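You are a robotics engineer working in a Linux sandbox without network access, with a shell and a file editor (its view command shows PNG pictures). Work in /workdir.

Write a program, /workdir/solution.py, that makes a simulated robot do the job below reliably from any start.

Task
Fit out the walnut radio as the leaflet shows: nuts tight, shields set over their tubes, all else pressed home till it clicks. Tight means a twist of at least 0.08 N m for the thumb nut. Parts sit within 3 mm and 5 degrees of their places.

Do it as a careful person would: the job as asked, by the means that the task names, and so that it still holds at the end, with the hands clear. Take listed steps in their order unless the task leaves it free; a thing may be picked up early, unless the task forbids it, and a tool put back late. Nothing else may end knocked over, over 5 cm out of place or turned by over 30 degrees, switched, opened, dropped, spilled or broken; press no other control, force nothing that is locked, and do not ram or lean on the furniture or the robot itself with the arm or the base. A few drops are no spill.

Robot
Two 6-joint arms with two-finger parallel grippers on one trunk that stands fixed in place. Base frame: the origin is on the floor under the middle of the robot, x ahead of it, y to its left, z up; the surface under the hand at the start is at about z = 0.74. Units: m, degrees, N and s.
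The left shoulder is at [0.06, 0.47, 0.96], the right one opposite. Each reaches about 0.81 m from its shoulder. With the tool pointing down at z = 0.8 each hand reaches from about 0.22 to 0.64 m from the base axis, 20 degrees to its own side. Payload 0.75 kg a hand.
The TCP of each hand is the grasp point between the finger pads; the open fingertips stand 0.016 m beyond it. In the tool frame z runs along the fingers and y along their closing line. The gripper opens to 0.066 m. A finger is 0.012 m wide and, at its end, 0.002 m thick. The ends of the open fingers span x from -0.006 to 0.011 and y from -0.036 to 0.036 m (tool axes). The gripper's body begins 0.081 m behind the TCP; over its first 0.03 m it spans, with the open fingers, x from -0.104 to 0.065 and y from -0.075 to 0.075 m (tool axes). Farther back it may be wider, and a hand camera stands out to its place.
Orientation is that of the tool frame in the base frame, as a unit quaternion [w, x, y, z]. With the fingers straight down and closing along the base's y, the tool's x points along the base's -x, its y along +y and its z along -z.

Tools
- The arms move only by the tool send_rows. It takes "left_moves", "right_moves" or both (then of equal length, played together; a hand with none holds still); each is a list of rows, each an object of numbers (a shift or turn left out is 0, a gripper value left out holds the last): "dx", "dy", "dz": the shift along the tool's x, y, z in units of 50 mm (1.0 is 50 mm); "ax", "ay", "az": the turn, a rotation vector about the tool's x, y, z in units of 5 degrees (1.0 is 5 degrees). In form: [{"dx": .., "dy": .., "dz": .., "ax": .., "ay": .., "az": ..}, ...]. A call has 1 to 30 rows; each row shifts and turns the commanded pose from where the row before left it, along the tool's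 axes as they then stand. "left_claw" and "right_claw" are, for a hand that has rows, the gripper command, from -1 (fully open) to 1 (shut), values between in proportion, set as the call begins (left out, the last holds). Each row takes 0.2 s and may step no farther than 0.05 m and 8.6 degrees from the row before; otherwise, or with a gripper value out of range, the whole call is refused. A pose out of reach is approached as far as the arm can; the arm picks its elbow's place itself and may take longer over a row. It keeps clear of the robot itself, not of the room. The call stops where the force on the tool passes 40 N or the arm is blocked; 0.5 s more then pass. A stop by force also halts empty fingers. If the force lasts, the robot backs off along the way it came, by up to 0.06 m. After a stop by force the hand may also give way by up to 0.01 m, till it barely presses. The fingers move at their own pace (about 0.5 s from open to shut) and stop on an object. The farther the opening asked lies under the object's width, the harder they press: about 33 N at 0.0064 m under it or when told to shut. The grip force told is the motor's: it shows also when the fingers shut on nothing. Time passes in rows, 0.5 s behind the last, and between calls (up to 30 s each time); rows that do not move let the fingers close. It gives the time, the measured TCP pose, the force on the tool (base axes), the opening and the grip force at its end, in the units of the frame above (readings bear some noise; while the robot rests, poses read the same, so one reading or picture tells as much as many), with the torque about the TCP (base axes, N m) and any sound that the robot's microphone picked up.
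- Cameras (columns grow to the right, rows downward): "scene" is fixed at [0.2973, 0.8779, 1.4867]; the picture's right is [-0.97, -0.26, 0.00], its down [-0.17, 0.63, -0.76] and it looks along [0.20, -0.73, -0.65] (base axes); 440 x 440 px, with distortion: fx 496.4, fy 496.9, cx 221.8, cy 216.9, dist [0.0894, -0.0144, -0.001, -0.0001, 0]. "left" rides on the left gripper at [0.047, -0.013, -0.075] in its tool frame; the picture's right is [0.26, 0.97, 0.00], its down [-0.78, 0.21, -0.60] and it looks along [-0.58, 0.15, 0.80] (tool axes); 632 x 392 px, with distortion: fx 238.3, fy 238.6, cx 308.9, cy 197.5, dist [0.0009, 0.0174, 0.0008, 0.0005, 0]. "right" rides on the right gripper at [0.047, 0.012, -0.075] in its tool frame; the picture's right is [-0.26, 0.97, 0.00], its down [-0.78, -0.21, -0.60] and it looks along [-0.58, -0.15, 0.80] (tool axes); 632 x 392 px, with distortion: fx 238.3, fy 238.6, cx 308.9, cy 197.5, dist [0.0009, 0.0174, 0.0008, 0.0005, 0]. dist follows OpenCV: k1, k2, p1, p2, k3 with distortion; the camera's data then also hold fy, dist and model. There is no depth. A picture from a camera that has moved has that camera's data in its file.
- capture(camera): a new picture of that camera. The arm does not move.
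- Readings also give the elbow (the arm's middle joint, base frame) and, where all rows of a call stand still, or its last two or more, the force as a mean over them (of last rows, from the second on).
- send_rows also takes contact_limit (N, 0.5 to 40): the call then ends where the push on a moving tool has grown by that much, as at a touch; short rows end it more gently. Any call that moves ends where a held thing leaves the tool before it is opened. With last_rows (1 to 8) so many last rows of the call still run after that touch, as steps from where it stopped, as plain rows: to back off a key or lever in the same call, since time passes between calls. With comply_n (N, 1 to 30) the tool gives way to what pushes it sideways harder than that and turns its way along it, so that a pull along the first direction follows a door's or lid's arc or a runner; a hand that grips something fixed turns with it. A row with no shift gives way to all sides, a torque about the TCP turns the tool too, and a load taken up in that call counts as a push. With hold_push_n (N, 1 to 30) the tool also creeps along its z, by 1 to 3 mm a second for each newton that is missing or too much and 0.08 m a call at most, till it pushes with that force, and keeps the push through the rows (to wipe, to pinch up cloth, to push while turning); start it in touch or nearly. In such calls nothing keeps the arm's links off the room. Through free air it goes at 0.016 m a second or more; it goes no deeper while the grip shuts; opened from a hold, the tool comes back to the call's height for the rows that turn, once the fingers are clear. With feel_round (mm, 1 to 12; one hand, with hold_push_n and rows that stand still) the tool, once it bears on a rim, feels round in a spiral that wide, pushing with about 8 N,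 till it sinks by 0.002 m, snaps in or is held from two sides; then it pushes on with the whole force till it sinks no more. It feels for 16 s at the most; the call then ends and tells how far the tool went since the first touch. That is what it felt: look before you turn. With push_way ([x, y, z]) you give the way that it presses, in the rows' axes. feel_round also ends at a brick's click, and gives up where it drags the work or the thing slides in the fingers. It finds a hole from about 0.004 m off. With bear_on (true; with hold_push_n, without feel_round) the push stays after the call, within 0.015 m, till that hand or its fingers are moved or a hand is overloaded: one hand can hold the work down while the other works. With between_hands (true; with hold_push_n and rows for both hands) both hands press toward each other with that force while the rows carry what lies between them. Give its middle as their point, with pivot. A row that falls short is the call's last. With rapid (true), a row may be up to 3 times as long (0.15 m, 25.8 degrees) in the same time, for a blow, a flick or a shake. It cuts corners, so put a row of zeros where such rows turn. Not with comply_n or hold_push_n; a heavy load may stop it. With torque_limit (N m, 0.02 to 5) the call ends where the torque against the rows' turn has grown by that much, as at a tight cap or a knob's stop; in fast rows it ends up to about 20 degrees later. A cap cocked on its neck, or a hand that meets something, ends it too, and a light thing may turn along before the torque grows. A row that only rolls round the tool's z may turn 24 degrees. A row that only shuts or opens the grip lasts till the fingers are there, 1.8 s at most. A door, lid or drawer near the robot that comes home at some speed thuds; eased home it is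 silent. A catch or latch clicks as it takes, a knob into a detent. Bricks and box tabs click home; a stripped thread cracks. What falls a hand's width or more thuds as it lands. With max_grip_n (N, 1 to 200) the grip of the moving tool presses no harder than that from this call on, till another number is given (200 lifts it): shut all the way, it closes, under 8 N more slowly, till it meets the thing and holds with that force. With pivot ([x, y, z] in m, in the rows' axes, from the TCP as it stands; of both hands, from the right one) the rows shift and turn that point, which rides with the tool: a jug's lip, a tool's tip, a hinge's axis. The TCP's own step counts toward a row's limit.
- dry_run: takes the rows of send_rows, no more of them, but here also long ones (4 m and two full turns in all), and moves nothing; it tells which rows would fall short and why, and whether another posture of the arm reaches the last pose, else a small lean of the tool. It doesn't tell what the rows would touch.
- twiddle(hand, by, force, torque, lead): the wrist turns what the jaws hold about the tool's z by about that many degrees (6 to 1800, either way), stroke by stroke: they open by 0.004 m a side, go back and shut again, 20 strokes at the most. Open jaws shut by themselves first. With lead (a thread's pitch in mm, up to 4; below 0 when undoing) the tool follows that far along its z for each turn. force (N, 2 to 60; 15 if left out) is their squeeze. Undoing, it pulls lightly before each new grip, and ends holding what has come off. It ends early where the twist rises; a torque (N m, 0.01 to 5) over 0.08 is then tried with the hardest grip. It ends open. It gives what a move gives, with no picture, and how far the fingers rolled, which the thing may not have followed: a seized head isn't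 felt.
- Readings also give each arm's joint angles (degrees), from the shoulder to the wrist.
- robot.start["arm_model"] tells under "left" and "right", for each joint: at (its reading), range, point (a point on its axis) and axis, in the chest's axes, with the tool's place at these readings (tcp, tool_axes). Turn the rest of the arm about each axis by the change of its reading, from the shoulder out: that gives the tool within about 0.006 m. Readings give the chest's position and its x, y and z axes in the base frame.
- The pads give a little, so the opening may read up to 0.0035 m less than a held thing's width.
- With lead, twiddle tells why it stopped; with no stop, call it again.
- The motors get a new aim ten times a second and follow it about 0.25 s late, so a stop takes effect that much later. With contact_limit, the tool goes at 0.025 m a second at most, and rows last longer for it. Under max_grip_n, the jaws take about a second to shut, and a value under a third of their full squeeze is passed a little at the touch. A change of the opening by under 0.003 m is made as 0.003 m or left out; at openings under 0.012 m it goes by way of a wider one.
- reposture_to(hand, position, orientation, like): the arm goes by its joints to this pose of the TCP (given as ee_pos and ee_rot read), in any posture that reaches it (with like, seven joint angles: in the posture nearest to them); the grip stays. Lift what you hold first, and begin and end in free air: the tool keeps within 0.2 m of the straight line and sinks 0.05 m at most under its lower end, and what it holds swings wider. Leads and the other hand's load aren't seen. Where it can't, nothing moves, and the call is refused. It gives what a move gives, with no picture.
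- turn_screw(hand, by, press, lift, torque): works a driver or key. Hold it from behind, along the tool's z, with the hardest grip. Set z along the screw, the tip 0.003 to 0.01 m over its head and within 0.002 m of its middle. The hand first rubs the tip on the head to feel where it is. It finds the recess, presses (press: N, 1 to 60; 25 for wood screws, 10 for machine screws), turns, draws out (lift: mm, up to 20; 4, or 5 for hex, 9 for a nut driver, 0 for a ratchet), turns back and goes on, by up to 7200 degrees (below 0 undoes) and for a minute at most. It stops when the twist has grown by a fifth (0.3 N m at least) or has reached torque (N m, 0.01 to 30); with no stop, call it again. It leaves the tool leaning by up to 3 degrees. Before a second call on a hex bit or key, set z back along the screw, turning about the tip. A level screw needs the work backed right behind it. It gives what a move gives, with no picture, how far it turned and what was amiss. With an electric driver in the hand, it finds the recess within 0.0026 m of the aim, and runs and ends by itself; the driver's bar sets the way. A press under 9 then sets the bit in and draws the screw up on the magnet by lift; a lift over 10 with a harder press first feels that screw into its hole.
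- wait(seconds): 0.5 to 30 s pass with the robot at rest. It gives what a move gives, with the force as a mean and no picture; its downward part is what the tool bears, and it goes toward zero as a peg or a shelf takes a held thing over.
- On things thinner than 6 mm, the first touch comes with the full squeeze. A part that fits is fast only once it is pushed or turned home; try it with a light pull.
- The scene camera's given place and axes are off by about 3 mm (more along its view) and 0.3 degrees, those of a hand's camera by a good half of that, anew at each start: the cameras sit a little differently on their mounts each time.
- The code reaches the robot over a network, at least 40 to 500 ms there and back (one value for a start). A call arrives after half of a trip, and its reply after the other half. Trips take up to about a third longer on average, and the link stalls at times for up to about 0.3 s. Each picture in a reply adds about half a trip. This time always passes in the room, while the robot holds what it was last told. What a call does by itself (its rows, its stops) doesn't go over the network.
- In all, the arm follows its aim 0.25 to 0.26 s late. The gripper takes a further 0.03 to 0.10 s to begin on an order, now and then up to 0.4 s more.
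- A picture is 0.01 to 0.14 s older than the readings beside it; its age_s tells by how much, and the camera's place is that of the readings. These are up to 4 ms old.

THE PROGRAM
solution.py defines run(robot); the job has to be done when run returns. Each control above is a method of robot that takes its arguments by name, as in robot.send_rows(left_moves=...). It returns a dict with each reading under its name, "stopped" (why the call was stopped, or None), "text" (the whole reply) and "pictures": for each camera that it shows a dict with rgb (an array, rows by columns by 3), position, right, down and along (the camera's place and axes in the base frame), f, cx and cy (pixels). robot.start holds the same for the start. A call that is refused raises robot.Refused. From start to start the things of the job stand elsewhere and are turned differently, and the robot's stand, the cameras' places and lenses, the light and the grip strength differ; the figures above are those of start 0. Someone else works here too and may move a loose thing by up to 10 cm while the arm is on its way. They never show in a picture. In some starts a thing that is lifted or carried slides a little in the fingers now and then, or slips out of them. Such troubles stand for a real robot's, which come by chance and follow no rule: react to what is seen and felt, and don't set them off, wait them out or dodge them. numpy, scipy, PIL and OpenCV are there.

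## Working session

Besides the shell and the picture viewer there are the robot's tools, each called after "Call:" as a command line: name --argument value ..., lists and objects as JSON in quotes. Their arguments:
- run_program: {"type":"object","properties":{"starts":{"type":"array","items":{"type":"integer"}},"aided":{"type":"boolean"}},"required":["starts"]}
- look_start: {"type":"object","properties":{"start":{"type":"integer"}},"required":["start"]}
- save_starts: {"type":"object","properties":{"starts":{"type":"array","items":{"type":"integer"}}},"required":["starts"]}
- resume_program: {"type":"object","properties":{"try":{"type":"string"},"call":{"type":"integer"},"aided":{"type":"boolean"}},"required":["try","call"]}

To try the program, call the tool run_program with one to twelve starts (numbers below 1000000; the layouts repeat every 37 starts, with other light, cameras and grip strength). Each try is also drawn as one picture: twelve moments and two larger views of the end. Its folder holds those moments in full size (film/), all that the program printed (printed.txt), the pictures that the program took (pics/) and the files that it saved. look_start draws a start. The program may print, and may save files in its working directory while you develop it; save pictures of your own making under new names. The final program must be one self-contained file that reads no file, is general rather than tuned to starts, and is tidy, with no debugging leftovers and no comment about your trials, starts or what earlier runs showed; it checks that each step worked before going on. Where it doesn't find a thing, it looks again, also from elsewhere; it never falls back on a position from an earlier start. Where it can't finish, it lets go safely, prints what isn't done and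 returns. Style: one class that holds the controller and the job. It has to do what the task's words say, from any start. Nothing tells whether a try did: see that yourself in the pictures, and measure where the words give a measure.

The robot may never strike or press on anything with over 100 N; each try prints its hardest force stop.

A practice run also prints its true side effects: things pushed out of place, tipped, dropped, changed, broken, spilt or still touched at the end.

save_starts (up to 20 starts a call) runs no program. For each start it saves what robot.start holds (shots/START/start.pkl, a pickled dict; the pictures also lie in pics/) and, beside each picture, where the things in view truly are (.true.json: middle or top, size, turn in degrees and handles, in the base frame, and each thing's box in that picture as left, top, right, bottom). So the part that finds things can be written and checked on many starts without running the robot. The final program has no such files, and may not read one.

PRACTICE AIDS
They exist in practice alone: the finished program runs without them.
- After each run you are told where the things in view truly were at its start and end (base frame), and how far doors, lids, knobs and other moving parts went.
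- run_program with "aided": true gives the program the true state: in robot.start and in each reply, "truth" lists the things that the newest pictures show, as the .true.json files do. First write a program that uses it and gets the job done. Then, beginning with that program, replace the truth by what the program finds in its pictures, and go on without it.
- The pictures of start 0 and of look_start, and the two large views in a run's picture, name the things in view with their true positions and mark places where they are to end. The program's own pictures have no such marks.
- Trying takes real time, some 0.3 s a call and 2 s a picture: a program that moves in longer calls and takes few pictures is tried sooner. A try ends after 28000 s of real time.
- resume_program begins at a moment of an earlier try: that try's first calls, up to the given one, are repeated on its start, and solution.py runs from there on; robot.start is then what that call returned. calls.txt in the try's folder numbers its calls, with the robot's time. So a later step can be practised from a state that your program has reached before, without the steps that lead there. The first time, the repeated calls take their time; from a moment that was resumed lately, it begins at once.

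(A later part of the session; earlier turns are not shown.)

Call:
run_program --starts '[2,7,38,41,42,43,45,46,48,49,76,81]' --aided true

```text
start 2: the program ran to its end; ended at 2093 s after 876 calls; force stops 0; side effects: none; picture: runs/039_start2/film.png
truly, at the start (base frame, m): walnut radio middle [0.484, 0.036, 0.78], turned -93.0 degrees; tube shield middle [0.614, 0.275, 0.79], turned -104.0 degrees; tube shield middle [0.648, 0.365, 0.79], turned -70.0 degrees; thumb nut middle [0.596, -0.306, 0.747], turned -92.0 degrees; thumb nut middle [0.485, -0.332, 0.747], turned -95.0 degrees; radio tube middle [0.386, 0.358, 0.791], turned -103.0 degrees; radio tube middle [0.455, 0.342, 0.791], turned -103.0 degrees; radio tube middle [0.37, 0.29, 0.791], turned -103.0 degrees; radio tube middle [0.439, 0.274, 0.791], turned -103.0 degrees; red coil middle [0.563, 0.485, 0.771], turned -73.0 degrees; green coil middle [0.452, 0.478, 0.771], turned -58.0 degrees; yellow coil middle [0.545, 0.371, 0.771], turned -121.0 degrees; tuning dial middle [0.378, -0.195, 0.752], turned -76.0 degrees; tuning dial middle [0.385, -0.299, 0.752], turned -87.0 degrees; small knob middle [0.645, -0.081, 0.752], turned -84.0 degrees; small knob middle [0.467, -0.253, 0.752], turned -59.0 degrees
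truly, at the end (base frame, m): walnut radio middle [0.457, 0.043, 0.78], turned -103.0 degrees; tube shield middle [0.549, 0.146, 0.85], turned -140.0 degrees; tube shield middle [0.535, 0.087, 0.85], turned -121.0 degrees; thumb nut middle [0.423, -0.09, 0.815], turned -82.0 degrees; thumb nut middle [0.434, -0.042, 0.815], turned -76.0 degrees; radio tube middle [0.507, -0.034, 0.845], turned -94.0 degrees; radio tube middle [0.521, 0.027, 0.845], turned -92.0 degrees; red coil middle [0.478, 0.133, 0.831], turned -107.0 degrees; green coil middle [0.464, 0.072, 0.831], turned -97.0 degrees; yellow coil middle [0.45, 0.012, 0.831], turned -166.0 degrees; tuning dial middle [0.402, 0.097, 0.813], turned -7.0 degrees; small knob middle [0.369, -0.049, 0.813], turned -95.0 degrees; small knob middle [0.383, 0.014, 0.813], turned -43.0 degrees; horn driver middle [0.494, -0.093, 0.823], turned -52.0 degrees; horn middle [0.455, -0.083, 0.921], turned -105.0 degrees; tube block middle [0.41, 0.316, 0.748], turned -103.0 degrees
done 17 survey v14-25 17 77s;miss nut;drawn [-8.9 -0.9] -3.3;>> 650 stopped in row 3 (right hand): the arm was blocked; the comm;drawn [-13.5  -0.5] -4.9;>> 669 stopped in row 3 (right hand): the arm was blocked; the comm;drawn [-14.1  -0.3] -5.1;>> 690 stopped in row 3 (right hand): the arm was blocked; the comm;drawn [-18.    1.7] -6.7;drawn [-27.1   6.6] -10.1;miss horn;miss horn;miss horn;>> 826 pop

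start 7: the program ran to its end; ended at 3143 s after 1252 calls; force stops 0; side effects: none; picture: runs/039_start7/film.png
truly, at the start (base frame, m): walnut radio middle [0.478, 0.035, 0.78], turned -89.0 degrees; tube shield middle [0.597, 0.257, 0.79], turned -66.0 degrees; tube shield middle [0.625, 0.396, 0.79], turned -68.0 degrees; thumb nut middle [0.578, -0.33, 0.747], turned -109.0 degrees; thumb nut middle [0.503, -0.332, 0.747], turned -96.0 degrees; radio tube middle [0.431, 0.362, 0.791], turned -86.0 degrees; radio tube middle [0.501, 0.367, 0.791], turned -86.0 degrees; radio tube middle [0.436, 0.292, 0.791], turned -86.0 degrees; radio tube middle [0.506, 0.297, 0.791], turned -86.0 degrees; red coil middle [0.737, 0.36, 0.771], turned -119.0 degrees; green coil middle [0.356, 0.39, 0.771], turned -114.0 degrees; yellow coil middle [0.483, 0.463, 0.771], turned -78.0 degrees; tuning dial middle [0.402, -0.191, 0.752], turned -109.0 degrees; tuning dial middle [0.365, -0.283, 0.752], turned -108.0 degrees; small knob middle [0.633, -0.07, 0.752], turned -88.0 degrees; small knob middle [0.569, -0.165, 0.752], turned -70.0 degrees
truly, at the end (base frame, m): walnut radio middle [0.447, 0.047, 0.78], turned -100.0 degrees; tube shield middle [0.534, 0.153, 0.85], turned -104.0 degrees; tube shield middle [0.523, 0.093, 0.85], turned -122.0 degrees; thumb nut middle [0.418, -0.088, 0.815], turned -130.0 degrees; radio tube middle [0.5, -0.028, 0.845], turned -82.0 degrees; radio tube middle [0.523, 0.094, 0.845], turned -106.0 degrees; radio tube middle [0.511, 0.033, 0.845], turned -148.0 degrees; red coil middle [0.463, 0.137, 0.831], turned -131.0 degrees; green coil middle [0.452, 0.076, 0.831], turned -94.0 degrees; yellow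 coil middle [0.441, 0.015, 0.831], turned -106.0 degrees; tuning dial middle [0.389, 0.098, 0.813], turned -147.0 degrees; tuning dial middle [0.403, 0.172, 0.813], turned -150.0 degrees; small knob middle [0.362, -0.05, 0.813], turned -54.0 degrees; small knob middle [0.374, 0.014, 0.813], turned -106.0 degrees; horn driver middle [0.489, -0.088, 0.823], turned -67.0 degrees; horn middle [0.624, -0.205, 0.776], turned -38.0 degrees
done 16 survey v14-25 17 63s;miss tube;slid v73 tube 1,-3,1;slid v98 shield 1,3,-0;>> 628 stopped in row 3 (right hand): the arm was blocked; the comm;drawn [-8.9  0.7] -3.2;>> 648 stopped in row 3 (right hand): the arm was blocked; the comm;drawn [-9.1  0.7] -3.3;>> 668 stopped in row 3 (right hand): the arm was blocked; the comm;drawn [-9.4  1.2] -3.4;drawn [-20.6   6.8] -7.8;drawn [-31.1  11.7] -11.7;miss knob;slid v190 knob -0,3,5;miss knob;miss knob;slid v199 driver 1,6,0;>> 806 stopped in row 21 (right hand): the held thing left the tool;TROUBLE 807 horn: stopped in row 21 (right hand): the held thing left th;survey v209-242 16 136s;TROUBLE 881 horn: it isn't to be seen;survey v244-277 16 114s;TROUBLE 955 horn: it isn't to be seen;survey v279-312 16 53s;TROUBLE 1029 horn: it isn't to be seen;survey v314-347 16 71s;TROUBLE 1103 horn: it isn't to be seen;survey v349-382 16 41s;TROUBLE 1177 horn: it isn't to be seen;survey v384-417 16 60s;TROUBLE 1251 horn: it isn't to be seen;GAVE UP the horn can't be fitted

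start 38: the program ran to its end; ended at 1833 s after 827 calls; force stops 0; side effects: none; picture: runs/039_start38/film.png
truly, at the start (base frame, m): walnut radio middle [0.492, 0.038, 0.78], turned -90.0 degrees; tube shield middle [0.645, 0.237, 0.79], turned -79.0 degrees; tube shield middle [0.647, 0.329, 0.79], turned -114.0 degrees; thumb nut middle [0.584, -0.275, 0.747], turned -112.0 degrees; thumb nut middle [0.614, -0.345, 0.747], turned -61.0 degrees; radio tube middle [0.479, 0.321, 0.791], turned -95.0 degrees; radio tube middle [0.548, 0.315, 0.791], turned -95.0 degrees; radio tube middle [0.473, 0.251, 0.791], turned -95.0 degrees; radio tube middle [0.543, 0.246, 0.791], turned -95.0 degrees; red coil middle [0.694, 0.424, 0.771], turned -78.0 degrees; green coil middle [0.441, 0.409, 0.771], turned -85.0 degrees; yellow coil middle [0.532, 0.484, 0.771], turned -119.0 degrees; tuning dial middle [0.334, -0.133, 0.752], turned -100.0 degrees; tuning dial middle [0.369, -0.268, 0.752], turned -56.0 degrees; small knob middle [0.449, -0.169, 0.752], turned -73.0 degrees; small knob middle [0.524, -0.205, 0.752], turned -118.0 degrees
truly, at the end (base frame, m): walnut radio middle [0.492, 0.038, 0.78], turned -90.0 degrees; tube shield middle [0.559, 0.16, 0.85], turned -104.0 degrees; tube shield middle [0.559, 0.099, 0.85], turned -152.0 degrees; thumb nut middle [0.489, -0.05, 0.815], turned -87.0 degrees; thumb nut middle [0.489, -0.1, 0.815], turned -29.0 degrees; radio tube middle [0.559, -0.026, 0.845], turned -157.0 degrees; radio tube middle [0.558, 0.036, 0.845], turned -83.0 degrees; red coil middle [0.492, 0.13, 0.831], turned -100.0 degrees; green coil middle [0.492, 0.068, 0.831], turned -74.0 degrees; yellow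 coil middle [0.492, 0.006, 0.831], turned -152.0 degrees; tuning dial middle [0.425, 0.153, 0.813], turned -105.0 degrees; tuning dial middle [0.426, 0.078, 0.813], turned 27.0 degrees; small knob middle [0.427, -0.072, 0.813], turned -93.0 degrees; small knob middle [0.426, -0.007, 0.813], turned -96.0 degrees; horn driver middle [0.559, -0.087, 0.823], turned -72.0 degrees; horn middle [0.519, -0.086, 0.922], turned -91.0 degrees
done 17 survey v14-25 17 76s;slid v78 tube 1,3,1;slid v79 tube -3,-6,2;slid v80 tube 4,-4,-4;miss knob;slid v174 knob 3,5,-26;TROUBLE 647 knob: it is out of reach;set down knob;survey v177-188 17 47s;miss horn

start 41: the program ran to its end; ended at 1848 s after 756 calls; force stops 0; side effects: none; picture: runs/039_start41/film.png
truly, at the start (base frame, m): walnut radio middle [0.501, 0.055, 0.78], turned -85.0 degrees; tube shield middle [0.59, 0.272, 0.79], turned -95.0 degrees; tube shield middle [0.659, 0.381, 0.79], turned -61.0 degrees; thumb nut middle [0.575, -0.273, 0.747], turned -97.0 degrees; thumb nut middle [0.409, -0.361, 0.747], turned -77.0 degrees; radio tube middle [0.38, 0.359, 0.791], turned -88.0 degrees; radio tube middle [0.45, 0.362, 0.791], turned -88.0 degrees; radio tube middle [0.383, 0.289, 0.791], turned -88.0 degrees; radio tube middle [0.453, 0.292, 0.791], turned -88.0 degrees; red coil middle [0.603, 0.489, 0.771], turned -84.0 degrees; green coil middle [0.425, 0.44, 0.771], turned -72.0 degrees; yellow coil middle [0.521, 0.341, 0.771], turned -83.0 degrees; tuning dial middle [0.374, -0.191, 0.752], turned -113.0 degrees; tuning dial middle [0.463, -0.289, 0.752], turned -104.0 degrees; small knob middle [0.468, -0.205, 0.752], turned -119.0 degrees; small knob middle [0.55, -0.176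, 0.752], turned -75.0 degrees
truly, at the end (base frame, m): walnut radio middle [0.503, 0.055, 0.78], turned -85.0 degrees; tube shield middle [0.559, 0.182, 0.85], turned -120.0 degrees; tube shield middle [0.564, 0.12, 0.85], turned -102.0 degrees; thumb nut middle [0.507, -0.033, 0.815], turned -69.0 degrees; thumb nut middle [0.511, -0.082, 0.815], turned -50.0 degrees; radio tube middle [0.574, -0.002, 0.845], turned -147.0 degrees; radio tube middle [0.569, 0.059, 0.845], turned -133.0 degrees; red coil middle [0.495, 0.147, 0.831], turned -107.0 degrees; green coil middle [0.5, 0.085, 0.831], turned -139.0 degrees; yellow coil middle [0.506, 0.023, 0.831], turned -142.0 degrees; tuning dial middle [0.433, 0.089, 0.813], turned -143.0 degrees; tuning dial middle [0.427, 0.164, 0.813], turned -113.0 degrees; small knob middle [0.447, -0.06, 0.813], turned -106.0 degrees; horn driver middle [0.58, -0.063, 0.823], turned -77.0 degrees; horn middle [0.54, -0.066, 0.922], turned -86.0 degrees; tube block middle [0.416, 0.326, 0.748], turned -88.0 degrees
done 17 survey v13-24 17 66s

start 42: the program ran to its end; ended at 1825 s after 754 calls; force stops 0; side effects: none; picture: runs/039_start42/film.png
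truly, at the start (base frame, m): walnut radio middle [0.519, 0.043, 0.78], turned -94.0 degrees; tube shield middle [0.676, 0.265, 0.79], turned -87.0 degrees; tube shield middle [0.644, 0.393, 0.79], turned -69.0 degrees; thumb nut middle [0.547, -0.265, 0.747], turned -82.0 degrees; thumb nut middle [0.558, -0.334, 0.747], turned -62.0 degrees; radio tube middle [0.429, 0.365, 0.791], turned -88.0 degrees; radio tube middle [0.499, 0.368, 0.791], turned -88.0 degrees; radio tube middle [0.432, 0.295, 0.791], turned -88.0 degrees; radio tube middle [0.502, 0.298, 0.791], turned -88.0 degrees; red coil middle [0.733, 0.439, 0.771], turned -57.0 degrees; green coil middle [0.359, 0.399, 0.771], turned -116.0 degrees; yellow coil middle [0.495, 0.451, 0.771], turned -128.0 degrees; tuning dial middle [0.329, -0.086, 0.752], turned -108.0 degrees; tuning dial middle [0.436, -0.2, 0.752], turned -129.0 degrees; small knob middle [0.515, -0.166, 0.752], turned -88.0 degrees; small knob middle [0.503, -0.274, 0.752], turned -88.0 degrees
truly, at the end (base frame, m): walnut radio middle [0.52, 0.043, 0.78], turned -93.0 degrees; tube shield middle [0.59, 0.1, 0.85], turned -119.0 degrees; tube shield middle [0.594, 0.162, 0.85], turned -106.0 degrees; thumb nut middle [0.511, -0.044, 0.815], turned -80.0 degrees; thumb nut middle [0.509, -0.094, 0.815], turned -39.0 degrees; radio tube middle [0.583, -0.024, 0.845], turned -151.0 degrees; radio tube middle [0.586, 0.038, 0.845], turned -151.0 degrees; red coil middle [0.525, 0.135, 0.831], turned -74.0 degrees; green coil middle [0.522, 0.073, 0.831], turned -173.0 degrees; tuning dial middle [0.461, 0.162, 0.813], turned -82.0 degrees; tuning dial middle [0.457, 0.087, 0.813], turned -64.0 degrees; small knob middle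 [0.448, -0.063, 0.813], turned -105.0 degrees; horn driver middle [0.579, -0.085, 0.823], turned -89.0 degrees; horn middle [0.54, -0.082, 0.922], turned -94.0 degrees; tube block middle [0.463, 0.333, 0.748], turned -88.0 degrees
done 17 survey v13-24 17 71s;slid v73 tube -0,0,-3

start 43: the program ran to its end; ended at 2503 s after 1173 calls; force stops 0; side effects: none; picture: runs/039_start43/film.png
truly, at the start (base frame, m): walnut radio middle [0.512, 0.057, 0.78], turned -90.0 degrees; tube shield middle [0.592, 0.262, 0.79], turned -89.0 degrees; tube shield middle [0.636, 0.368, 0.79], turned -129.0 degrees; thumb nut middle [0.592, -0.241, 0.747], turned -100.0 degrees; thumb nut middle [0.503, -0.374, 0.747], turned -92.0 degrees; radio tube middle [0.409, 0.338, 0.791], turned -73.0 degrees; radio tube middle [0.476, 0.358, 0.791], turned -73.0 degrees; radio tube middle [0.43, 0.271, 0.791], turned -73.0 degrees; radio tube middle [0.497, 0.291, 0.791], turned -73.0 degrees; red coil middle [0.703, 0.445, 0.771], turned -56.0 degrees; green coil middle [0.435, 0.446, 0.771], turned -85.0 degrees; yellow coil middle [0.525, 0.478, 0.771], turned -119.0 degrees; tuning dial middle [0.363, -0.179, 0.752], turned -58.0 degrees; tuning dial middle [0.371, -0.298, 0.752], turned -122.0 degrees; small knob middle [0.431, -0.192, 0.752], turned -92.0 degrees; small knob middle [0.502, -0.249, 0.752], turned -109.0 degrees
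truly, at the end (base frame, m): walnut radio middle [0.513, 0.057, 0.78], turned -89.0 degrees; tube shield middle [0.578, 0.18, 0.85], turned -112.0 degrees; tube shield middle [0.579, 0.118, 0.85], turned -168.0 degrees; thumb nut middle [0.51, -0.031, 0.815], turned -70.0 degrees; thumb nut middle [0.511, -0.081, 0.815], turned -72.0 degrees; radio tube middle [0.58, -0.006, 0.845], turned -133.0 degrees; radio tube middle [0.579, 0.056, 0.845], turned -120.0 degrees; red coil middle [0.512, 0.149, 0.831], turned -88.0 degrees; green coil middle [0.513, 0.087, 0.831], turned -137.0 degrees; yellow coil middle [0.514, 0.025, 0.831], turned 165.0 degrees; tuning dial middle [0.445, 0.171, 0.813], turned 15.0 degrees; tuning dial middle [0.447, 0.096, 0.813], turned -155.0 degrees; small knob middle [0.449, -0.054, 0.813], turned -76.0 degrees; small knob middle [0.448, 0.011, 0.813], turned -85.0 degrees; horn driver middle [0.581, -0.067, 0.823], turned -112.0 degrees; horn middle [0.685, -0.23, 0.776], turned -24.0 degrees
done 16 survey v13-24 17 83s;miss nut;miss tube;miss dial;miss knob;slid v176 knob 3,5,-21;TROUBLE 681 knob: it is out of reach;set down knob;slid v177 knob -5,-2,24;survey v179-190 17 52s;slid v206 driver 0,-1,-3;miss horn;miss horn;miss horn;miss horn;miss horn;miss horn;TROUBLE 841 horn: it won't go into its place;miss horn;miss horn;miss horn;miss horn;miss horn;miss horn;TROUBLE 903 horn: it won't go into its place;miss horn;miss horn;miss horn;miss horn;miss horn;miss horn;TROUBLE 948 horn: it won't go into its place;miss horn;miss horn;miss horn;miss horn;miss horn;miss horn;TROUBLE 1003 horn: it won't go into its place;miss horn;miss horn;stuck horn 39.2;miss horn;miss horn;miss horn;TROUBLE 1050 horn: it won't go into its place;miss horn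;miss horn;miss horn;miss horn;miss horn;miss horn;TROUBLE 1110 horn: it won't go into its place;miss horn;miss horn;miss horn;miss horn;stuck horn 34.7;miss horn;TROUBLE 1164 horn: it won't go into its place;GAVE UP the horn can't be fitted;set down horn

start 45: the program ran to its end; ended at 1721 s after 768 calls; force stops 1, the hardest at 40 N; side effects: none; picture: runs/039_start45/film.png
truly, at the start (base frame, m): walnut radio middle [0.483, 0.037, 0.78], turned -94.0 degrees; tube shield middle [0.611, 0.271, 0.79], turned -95.0 degrees; tube shield middle [0.617, 0.362, 0.79], turned -92.0 degrees; thumb nut middle [0.579, -0.297, 0.747], turned -92.0 degrees; thumb nut middle [0.469, -0.346, 0.747], turned -103.0 degrees; radio tube middle [0.429, 0.325, 0.791], turned -91.0 degrees; radio tube middle [0.499, 0.323, 0.791], turned -91.0 degrees; radio tube middle [0.427, 0.255, 0.791], turned -91.0 degrees; radio tube middle [0.497, 0.253, 0.791], turned -91.0 degrees; red coil middle [0.628, 0.434, 0.771], turned -124.0 degrees; green coil middle [0.406, 0.389, 0.771], turned -77.0 degrees; yellow coil middle [0.472, 0.436, 0.771], turned -93.0 degrees; tuning dial middle [0.464, -0.183, 0.752], turned -110.0 degrees; tuning dial middle [0.376, -0.281, 0.752], turned -122.0 degrees; small knob middle [0.55, -0.173, 0.752], turned -101.0 degrees; small knob middle [0.532, -0.228, 0.752], turned -94.0 degrees
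truly, at the end (base frame, m): walnut radio middle [0.484, 0.038, 0.78], turned -93.0 degrees; tube shield middle [0.556, 0.155, 0.85], turned -123.0 degrees; tube shield middle [0.554, 0.093, 0.85], turned -132.0 degrees; thumb nut middle [0.475, -0.05, 0.815], turned -81.0 degrees; thumb nut middle [0.472, -0.1, 0.815], turned -70.0 degrees; radio tube middle [0.546, -0.03, 0.845], turned -152.0 degrees; radio tube middle [0.55, 0.032, 0.845], turned -137.0 degrees; red coil middle [0.489, 0.13, 0.831], turned -144.0 degrees; green coil middle [0.486, 0.068, 0.831], turned -92.0 degrees; yellow coil middle [0.482, 0.006, 0.831], turned -166.0 degrees; small knob middle [0.412, -0.068, 0.813], turned -114.0 degrees; horn driver middle [0.543, -0.091, 0.824], turned -95.0 degrees; horn middle [0.546, -0.051, 0.924], turned 175.0 degrees; tube block middle [0.461, 0.29, 0.748], turned -91.0 degrees
done 16 survey v14-25 17 80s;slid v64 tube -0,-0,-4;slid v69 tube -1,-3,-1;>> 718 pop;>> 720 stopped in row 7 (right hand): the force on the tool passed ;TROUBLE 721 horn: stopped in row 7 (right hand): the force on the tool p;survey v198-197 17 0s;TROUBLE 730 horn: it isn't where it was seen;survey v202-201 17 0s;TROUBLE 739 horn: it isn't where it was seen;survey v206-205 17 0s;TROUBLE 746 horn: it isn't where it was put;survey v208-207 17 0s;TROUBLE 751 horn: it isn't where it was put;survey v210-209 17 0s;TROUBLE 758 horn: it isn't where it was seen;survey v214-213 17 0s;TROUBLE 767 horn: it isn't where it was seen;GAVE UP the horn can't be fitted

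start 46: the program ran to its end; ended at 1922 s after 773 calls; force stops 0; side effects: none; picture: runs/039_start46/film.png
truly, at the start (base frame, m): walnut radio middle [0.5, 0.057, 0.78], turned -98.0 degrees; tube shield middle [0.562, 0.276, 0.79], turned -96.0 degrees; tube shield middle [0.622, 0.397, 0.79], turned -99.0 degrees; thumb nut middle [0.559, -0.282, 0.747], turned -59.0 degrees; thumb nut middle [0.423, -0.352, 0.747], turned -61.0 degrees; radio tube middle [0.422, 0.376, 0.791], turned -99.0 degrees; radio tube middle [0.492, 0.365, 0.791], turned -99.0 degrees; radio tube middle [0.412, 0.306, 0.791], turned -99.0 degrees; radio tube middle [0.481, 0.296, 0.791], turned -99.0 degrees; red coil middle [0.634, 0.464, 0.771], turned -105.0 degrees; green coil middle [0.372, 0.467, 0.771], turned -120.0 degrees; yellow coil middle [0.484, 0.475, 0.771], turned -103.0 degrees; tuning dial middle [0.369, -0.18, 0.752], turned -97.0 degrees; tuning dial middle [0.492, -0.284, 0.752], turned -82.0 degrees; small knob middle [0.491, -0.158, 0.752], turned -87.0 degrees; small knob middle [0.515, -0.209, 0.752], turned -74.0 degrees
truly, at the end (base frame, m): walnut radio middle [0.501, 0.058, 0.78], turned -97.0 degrees; tube shield middle [0.582, 0.169, 0.85], turned -135.0 degrees; tube shield middle [0.575, 0.108, 0.85], turned -142.0 degrees; thumb nut middle [0.486, -0.029, 0.815], turned -37.0 degrees; thumb nut middle [0.48, -0.079, 0.815], turned -33.0 degrees; radio tube middle [0.559, -0.014, 0.845], turned -163.0 degrees; radio tube middle [0.567, 0.047, 0.845], turned -146.0 degrees; red coil middle [0.513, 0.149, 0.831], turned -136.0 degrees; green coil middle [0.505, 0.087, 0.831], turned -161.0 degrees; yellow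 coil middle [0.497, 0.026, 0.831], turned -179.0 degrees; tuning dial middle [0.441, 0.105, 0.813], turned -147.0 degrees; tuning dial middle [0.45, 0.18, 0.813], turned -40.0 degrees; small knob middle [0.422, -0.043, 0.813], turned -88.0 degrees; small knob middle [0.43, 0.021, 0.813], turned -55.0 degrees; horn driver middle [0.551, -0.075, 0.823], turned -67.0 degrees; horn middle [0.512, -0.068, 0.921], turned -99.0 degrees
done 17 survey v13-24 17 68s;slid v134 red coil -1,-3,-0;set down dial;>> 718 pop

start 48: the program ran to its end; ended at 1744 s after 773 calls; force stops 0; side effects: none; picture: runs/039_start48/film.png
truly, at the start (base frame, m): walnut radio middle [0.531, 0.036, 0.78], turned -92.0 degrees; tube shield middle [0.617, 0.288, 0.79], turned -73.0 degrees; tube shield middle [0.646, 0.389, 0.79], turned -109.0 degrees; thumb nut middle [0.569, -0.301, 0.747], turned -85.0 degrees; thumb nut middle [0.562, -0.372, 0.747], turned -70.0 degrees; radio tube middle [0.367, 0.343, 0.791], turned -65.0 degrees; radio tube middle [0.43, 0.373, 0.791], turned -65.0 degrees; radio tube middle [0.397, 0.28, 0.791], turned -65.0 degrees; radio tube middle [0.46, 0.31, 0.791], turned -65.0 degrees; red coil middle [0.726, 0.359, 0.771], turned -59.0 degrees; green coil middle [0.552, 0.356, 0.771], turned -112.0 degrees; yellow coil middle [0.535, 0.49, 0.771], turned -88.0 degrees; tuning dial middle [0.318, -0.119, 0.752], turned -52.0 degrees; tuning dial middle [0.459, -0.32, 0.752], turned -99.0 degrees; small knob middle [0.554, -0.181, 0.752], turned -92.0 degrees; small knob middle [0.466, -0.227, 0.752], turned -85.0 degrees
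truly, at the end (base frame, m): walnut radio middle [0.533, 0.036, 0.78], turned -92.0 degrees; tube shield middle [0.603, 0.156, 0.85], turned -99.0 degrees; tube shield middle [0.601, 0.093, 0.85], turned -121.0 degrees; thumb nut middle [0.527, -0.052, 0.815], turned -67.0 degrees; thumb nut middle [0.526, -0.102, 0.815], turned -17.0 degrees; radio tube middle [0.598, -0.03, 0.845], turned -48.0 degrees; radio tube middle [0.599, 0.032, 0.845], turned -37.0 degrees; red coil middle [0.536, 0.128, 0.831], turned -85.0 degrees; green coil middle [0.534, 0.066, 0.831], turned -125.0 degrees; yellow coil middle [0.532, 0.004, 0.831], turned -90.0 degrees; tuning dial middle [0.47, 0.153, 0.813], turned -38.0 degrees; tuning dial middle [0.468, 0.078, 0.813], turned -21.0 degrees; small knob middle [0.464, -0.072, 0.813], turned -122.0 degrees; small knob middle [0.466, -0.007, 0.813], turned -67.0 degrees; horn middle [0.556, -0.091, 0.921], turned -91.0 degrees; tube block middle [0.413, 0.327, 0.748], turned -65.0 degrees
done 17 survey v13-24 17 76s;slid v77 tube 1,-3,-0;miss tube;slid v165 knob 1,-1,6;>> 719 pop

start 49: the program ran to its end; ended at 2232 s after 824 calls; force stops 0; side effects: none; picture: runs/039_start49/film.png
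truly, at the start (base frame, m): walnut radio middle [0.551, 0.052, 0.78], turned -84.0 degrees; tube shield middle [0.661, 0.273, 0.79], turned -92.0 degrees; tube shield middle [0.532, 0.344, 0.79], turned -81.0 degrees; thumb nut middle [0.613, -0.279, 0.747], turned -74.0 degrees; thumb nut middle [0.577, -0.377, 0.747], turned -105.0 degrees; radio tube middle [0.38, 0.351, 0.791], turned -82.0 degrees; radio tube middle [0.45, 0.361, 0.791], turned -82.0 degrees; radio tube middle [0.39, 0.282, 0.791], turned -82.0 degrees; radio tube middle [0.459, 0.291, 0.791], turned -82.0 degrees; red coil middle [0.629, 0.44, 0.771], turned -109.0 degrees; green coil middle [0.415, 0.459, 0.771], turned -62.0 degrees; yellow coil middle [0.507, 0.461, 0.771], turned -124.0 degrees; tuning dial middle [0.462, -0.191, 0.752], turned -102.0 degrees; tuning dial middle [0.486, -0.285, 0.752], turned -93.0 degrees; small knob middle [0.541, -0.167, 0.752], turned -60.0 degrees; small knob middle [0.546, -0.258, 0.752], turned -118.0 degrees
truly, at the end (base frame, m): walnut radio middle [0.554, 0.052, 0.78], turned -82.0 degrees; tube shield middle [0.612, 0.119, 0.85], turned -122.0 degrees; tube shield middle [0.604, 0.181, 0.85], turned -140.0 degrees; thumb nut middle [0.561, -0.036, 0.815], turned -53.0 degrees; thumb nut middle [0.568, -0.086, 0.815], turned -64.0 degrees; radio tube middle [0.628, -0.003, 0.845], turned -138.0 degrees; radio tube middle [0.619, 0.058, 0.845], turned -139.0 degrees; red coil middle [0.542, 0.143, 0.831], turned -125.0 degrees; green coil middle [0.55, 0.081, 0.831], turned -128.0 degrees; yellow coil middle [0.558, 0.02, 0.831], turned 150.0 degrees; small knob middle [0.503, -0.066, 0.813], turned -99.0 degrees; horn driver middle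 [0.636, -0.064, 0.823], turned -109.0 degrees; horn middle [0.597, -0.068, 0.921], turned -84.0 degrees; tube block middle [0.419, 0.321, 0.748], turned -82.0 degrees
done 17 survey v12-23 17 72s;slid v61 tube 1,-6,-2;miss green coil;slid v185 driver 1,-2,-5;miss horn;slid v194 horn -0,0,-3;>> 783 pop

start 76: the program ran to its end; ended at 2664 s after 1158 calls; force stops 0; side effects: none; picture: runs/039_start76/film.png
truly, at the start (base frame, m): walnut radio middle [0.484, 0.035, 0.78], turned -93.0 degrees; tube shield middle [0.614, 0.275, 0.79], turned -104.0 degrees; tube shield middle [0.648, 0.364, 0.79], turned -70.0 degrees; thumb nut middle [0.596, -0.306, 0.747], turned -92.0 degrees; thumb nut middle [0.485, -0.333, 0.747], turned -95.0 degrees; radio tube middle [0.387, 0.358, 0.791], turned -103.0 degrees; radio tube middle [0.455, 0.342, 0.791], turned -103.0 degrees; radio tube middle [0.371, 0.289, 0.791], turned -103.0 degrees; radio tube middle [0.439, 0.273, 0.791], turned -103.0 degrees; red coil middle [0.564, 0.484, 0.771], turned -73.0 degrees; green coil middle [0.453, 0.477, 0.771], turned -58.0 degrees; yellow coil middle [0.545, 0.371, 0.771], turned -121.0 degrees; tuning dial middle [0.378, -0.195, 0.752], turned -76.0 degrees; tuning dial middle [0.385, -0.299, 0.752], turned -87.0 degrees; small knob middle [0.645, -0.081, 0.752], turned -84.0 degrees; small knob middle [0.467, -0.254, 0.752], turned -59.0 degrees
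truly, at the end (base frame, m): walnut radio middle [0.455, 0.025, 0.78], turned -101.0 degrees; tube shield middle [0.544, 0.13, 0.85], turned -140.0 degrees; tube shield middle [0.532, 0.07, 0.85], turned -117.0 degrees; thumb nut middle [0.434, -0.061, 0.815], turned -89.0 degrees; thumb nut middle [0.424, -0.11, 0.815], turned -79.0 degrees; radio tube middle [0.507, -0.051, 0.845], turned -94.0 degrees; radio tube middle [0.52, 0.01, 0.845], turned -90.0 degrees; red coil middle [0.474, 0.115, 0.831], turned -107.0 degrees; green coil middle [0.461, 0.054, 0.831], turned -96.0 degrees; yellow coil middle [0.449, -0.006, 0.831], turned -165.0 degrees; tuning dial middle [0.413, 0.151, 0.813], turned -21.0 degrees; tuning dial middle [0.398, 0.077, 0.813], turned -6.0 degrees; small knob middle [0.369, -0.07, 0.813], turned -111.0 degrees; small knob middle [0.382, -0.006, 0.813], turned -42.0 degrees; horn driver middle [0.495, -0.111, 0.823], turned -53.0 degrees; horn middle [0.456, -0.103, 0.922], turned -101.0 degrees
done 17 survey v14-25 17 71s;slid v78 tube -1,7,0;slid v80 tube -1,-5,1;slid v82 tube 3,-3,-5;drawn [ 19.8 -14.5] 8.1;TROUBLE 659 knob: something is in the way;survey v173-184 17 49s;>> 704 stopped in row 3 (right hand): the arm was blocked; the comm;drawn [ 14.7 -15.4] 6.4;drawn [  5.5 -16.4] 3.4;>> 744 stopped in row 3 (right hand): the arm was blocked; the comm;drawn [  5.  -16.4] 3.3;>> 765 stopped in row 3 (right hand): the arm was blocked; the comm;drawn [  2.5 -16.6] 2.5;drawn [ -4.3 -16.5] 0.0;>> 805 stopped in row 3 (right hand): the arm was blocked; the comm;drawn [ -4.6 -16.5] 0.0;>> 825 stopped in row 3 (right hand): the arm was blocked; the comm;drawn [ -5.9 -16.6] -0.4;TROUBLE 833 knob: no hand can bring it to its place;survey v208-231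 17 68s;>> 900 stopped in row 3 (right hand): the arm was blocked; the comm;drawn [ -6.2 -16.3] -0.5;>> 921 stopped in row 3 (right hand): the arm was blocked; the comm;drawn [ -7.4 -16.4] -0.8;>> 941 stopped in row 3 (right hand): the arm was blocked; the comm;drawn [ -8.6 -16.8] -1.2;drawn [-17.5 -15.1] -4.5;drawn [-24.8 -13.5] -7.2;>> 1002 stopped in row 3 (right hand): the arm was blocked; the comm;drawn [-29.  -11.4] -8.7

start 81: the program ran to its end; ended at 2183 s after 873 calls; force stops 0; side effects: none; picture: runs/039_start81/film.png
truly, at the start (base frame, m): walnut radio middle [0.478, 0.035, 0.78], turned -89.0 degrees; tube shield middle [0.597, 0.257, 0.79], turned -66.0 degrees; tube shield middle [0.625, 0.396, 0.79], turned -68.0 degrees; thumb nut middle [0.578, -0.33, 0.747], turned -109.0 degrees; thumb nut middle [0.503, -0.332, 0.747], turned -96.0 degrees; radio tube middle [0.431, 0.362, 0.791], turned -86.0 degrees; radio tube middle [0.501, 0.367, 0.791], turned -86.0 degrees; radio tube middle [0.436, 0.292, 0.791], turned -86.0 degrees; radio tube middle [0.506, 0.297, 0.791], turned -86.0 degrees; red coil middle [0.737, 0.36, 0.771], turned -119.0 degrees; green coil middle [0.356, 0.39, 0.771], turned -114.0 degrees; yellow coil middle [0.483, 0.463, 0.771], turned -78.0 degrees; tuning dial middle [0.402, -0.191, 0.752], turned -109.0 degrees; tuning dial middle [0.365, -0.283, 0.752], turned -108.0 degrees; small knob middle [0.633, -0.07, 0.752], turned -88.0 degrees; small knob middle [0.569, -0.165, 0.752], turned -70.0 degrees
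truly, at the end (base frame, m): walnut radio middle [0.449, 0.047, 0.78], turned -100.0 degrees; tube shield middle [0.535, 0.155, 0.85], turned -104.0 degrees; tube shield middle [0.524, 0.095, 0.85], turned -118.0 degrees; thumb nut middle [0.421, -0.088, 0.815], turned -126.0 degrees; thumb nut middle [0.43, -0.039, 0.815], turned -79.0 degrees; radio tube middle [0.503, -0.027, 0.845], turned -81.0 degrees; radio tube middle [0.514, 0.034, 0.845], turned -148.0 degrees; red coil middle [0.465, 0.138, 0.831], turned -148.0 degrees; green coil middle [0.454, 0.077, 0.831], turned -94.0 degrees; yellow coil middle [0.443, 0.016, 0.831], turned -105.0 degrees; tuning dial middle [0.404, 0.172, 0.813], turned -158.0 degrees; tuning dial middle [0.391, 0.098, 0.813], turned -138.0 degrees; small knob middle [0.365, -0.05, 0.813], turned -54.0 degrees; small knob middle [0.376, 0.014, 0.813], turned -105.0 degrees; horn driver middle [0.492, -0.087, 0.823], turned -68.0 degrees; horn middle [0.453, -0.079, 0.922], turned -102.0 degrees
done 17 survey v14-25 17 62s;slid v44 nut 1,9,-1;slid v69 tube 2,-3,-1;slid v79 tube 2,-3,-3;slid v165 knob 0,-1,4;drawn [-9.6  0.5] -3.5;drawn [-16.5   4.4] -6.2;>> 683 stopped in row 3 (right hand): the arm was blocked; the comm;drawn [-17.3   4.5] -6.3;drawn [-26.4  11.6] -10.3;>> 721 stopped in row 3 (right hand): the arm was blocked; the comm;drawn [-29.5  12.7] -11.3;miss horn;miss horn;slid v208 horn -0,-1,5;miss horn;slid v209 horn -0,0,6
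```

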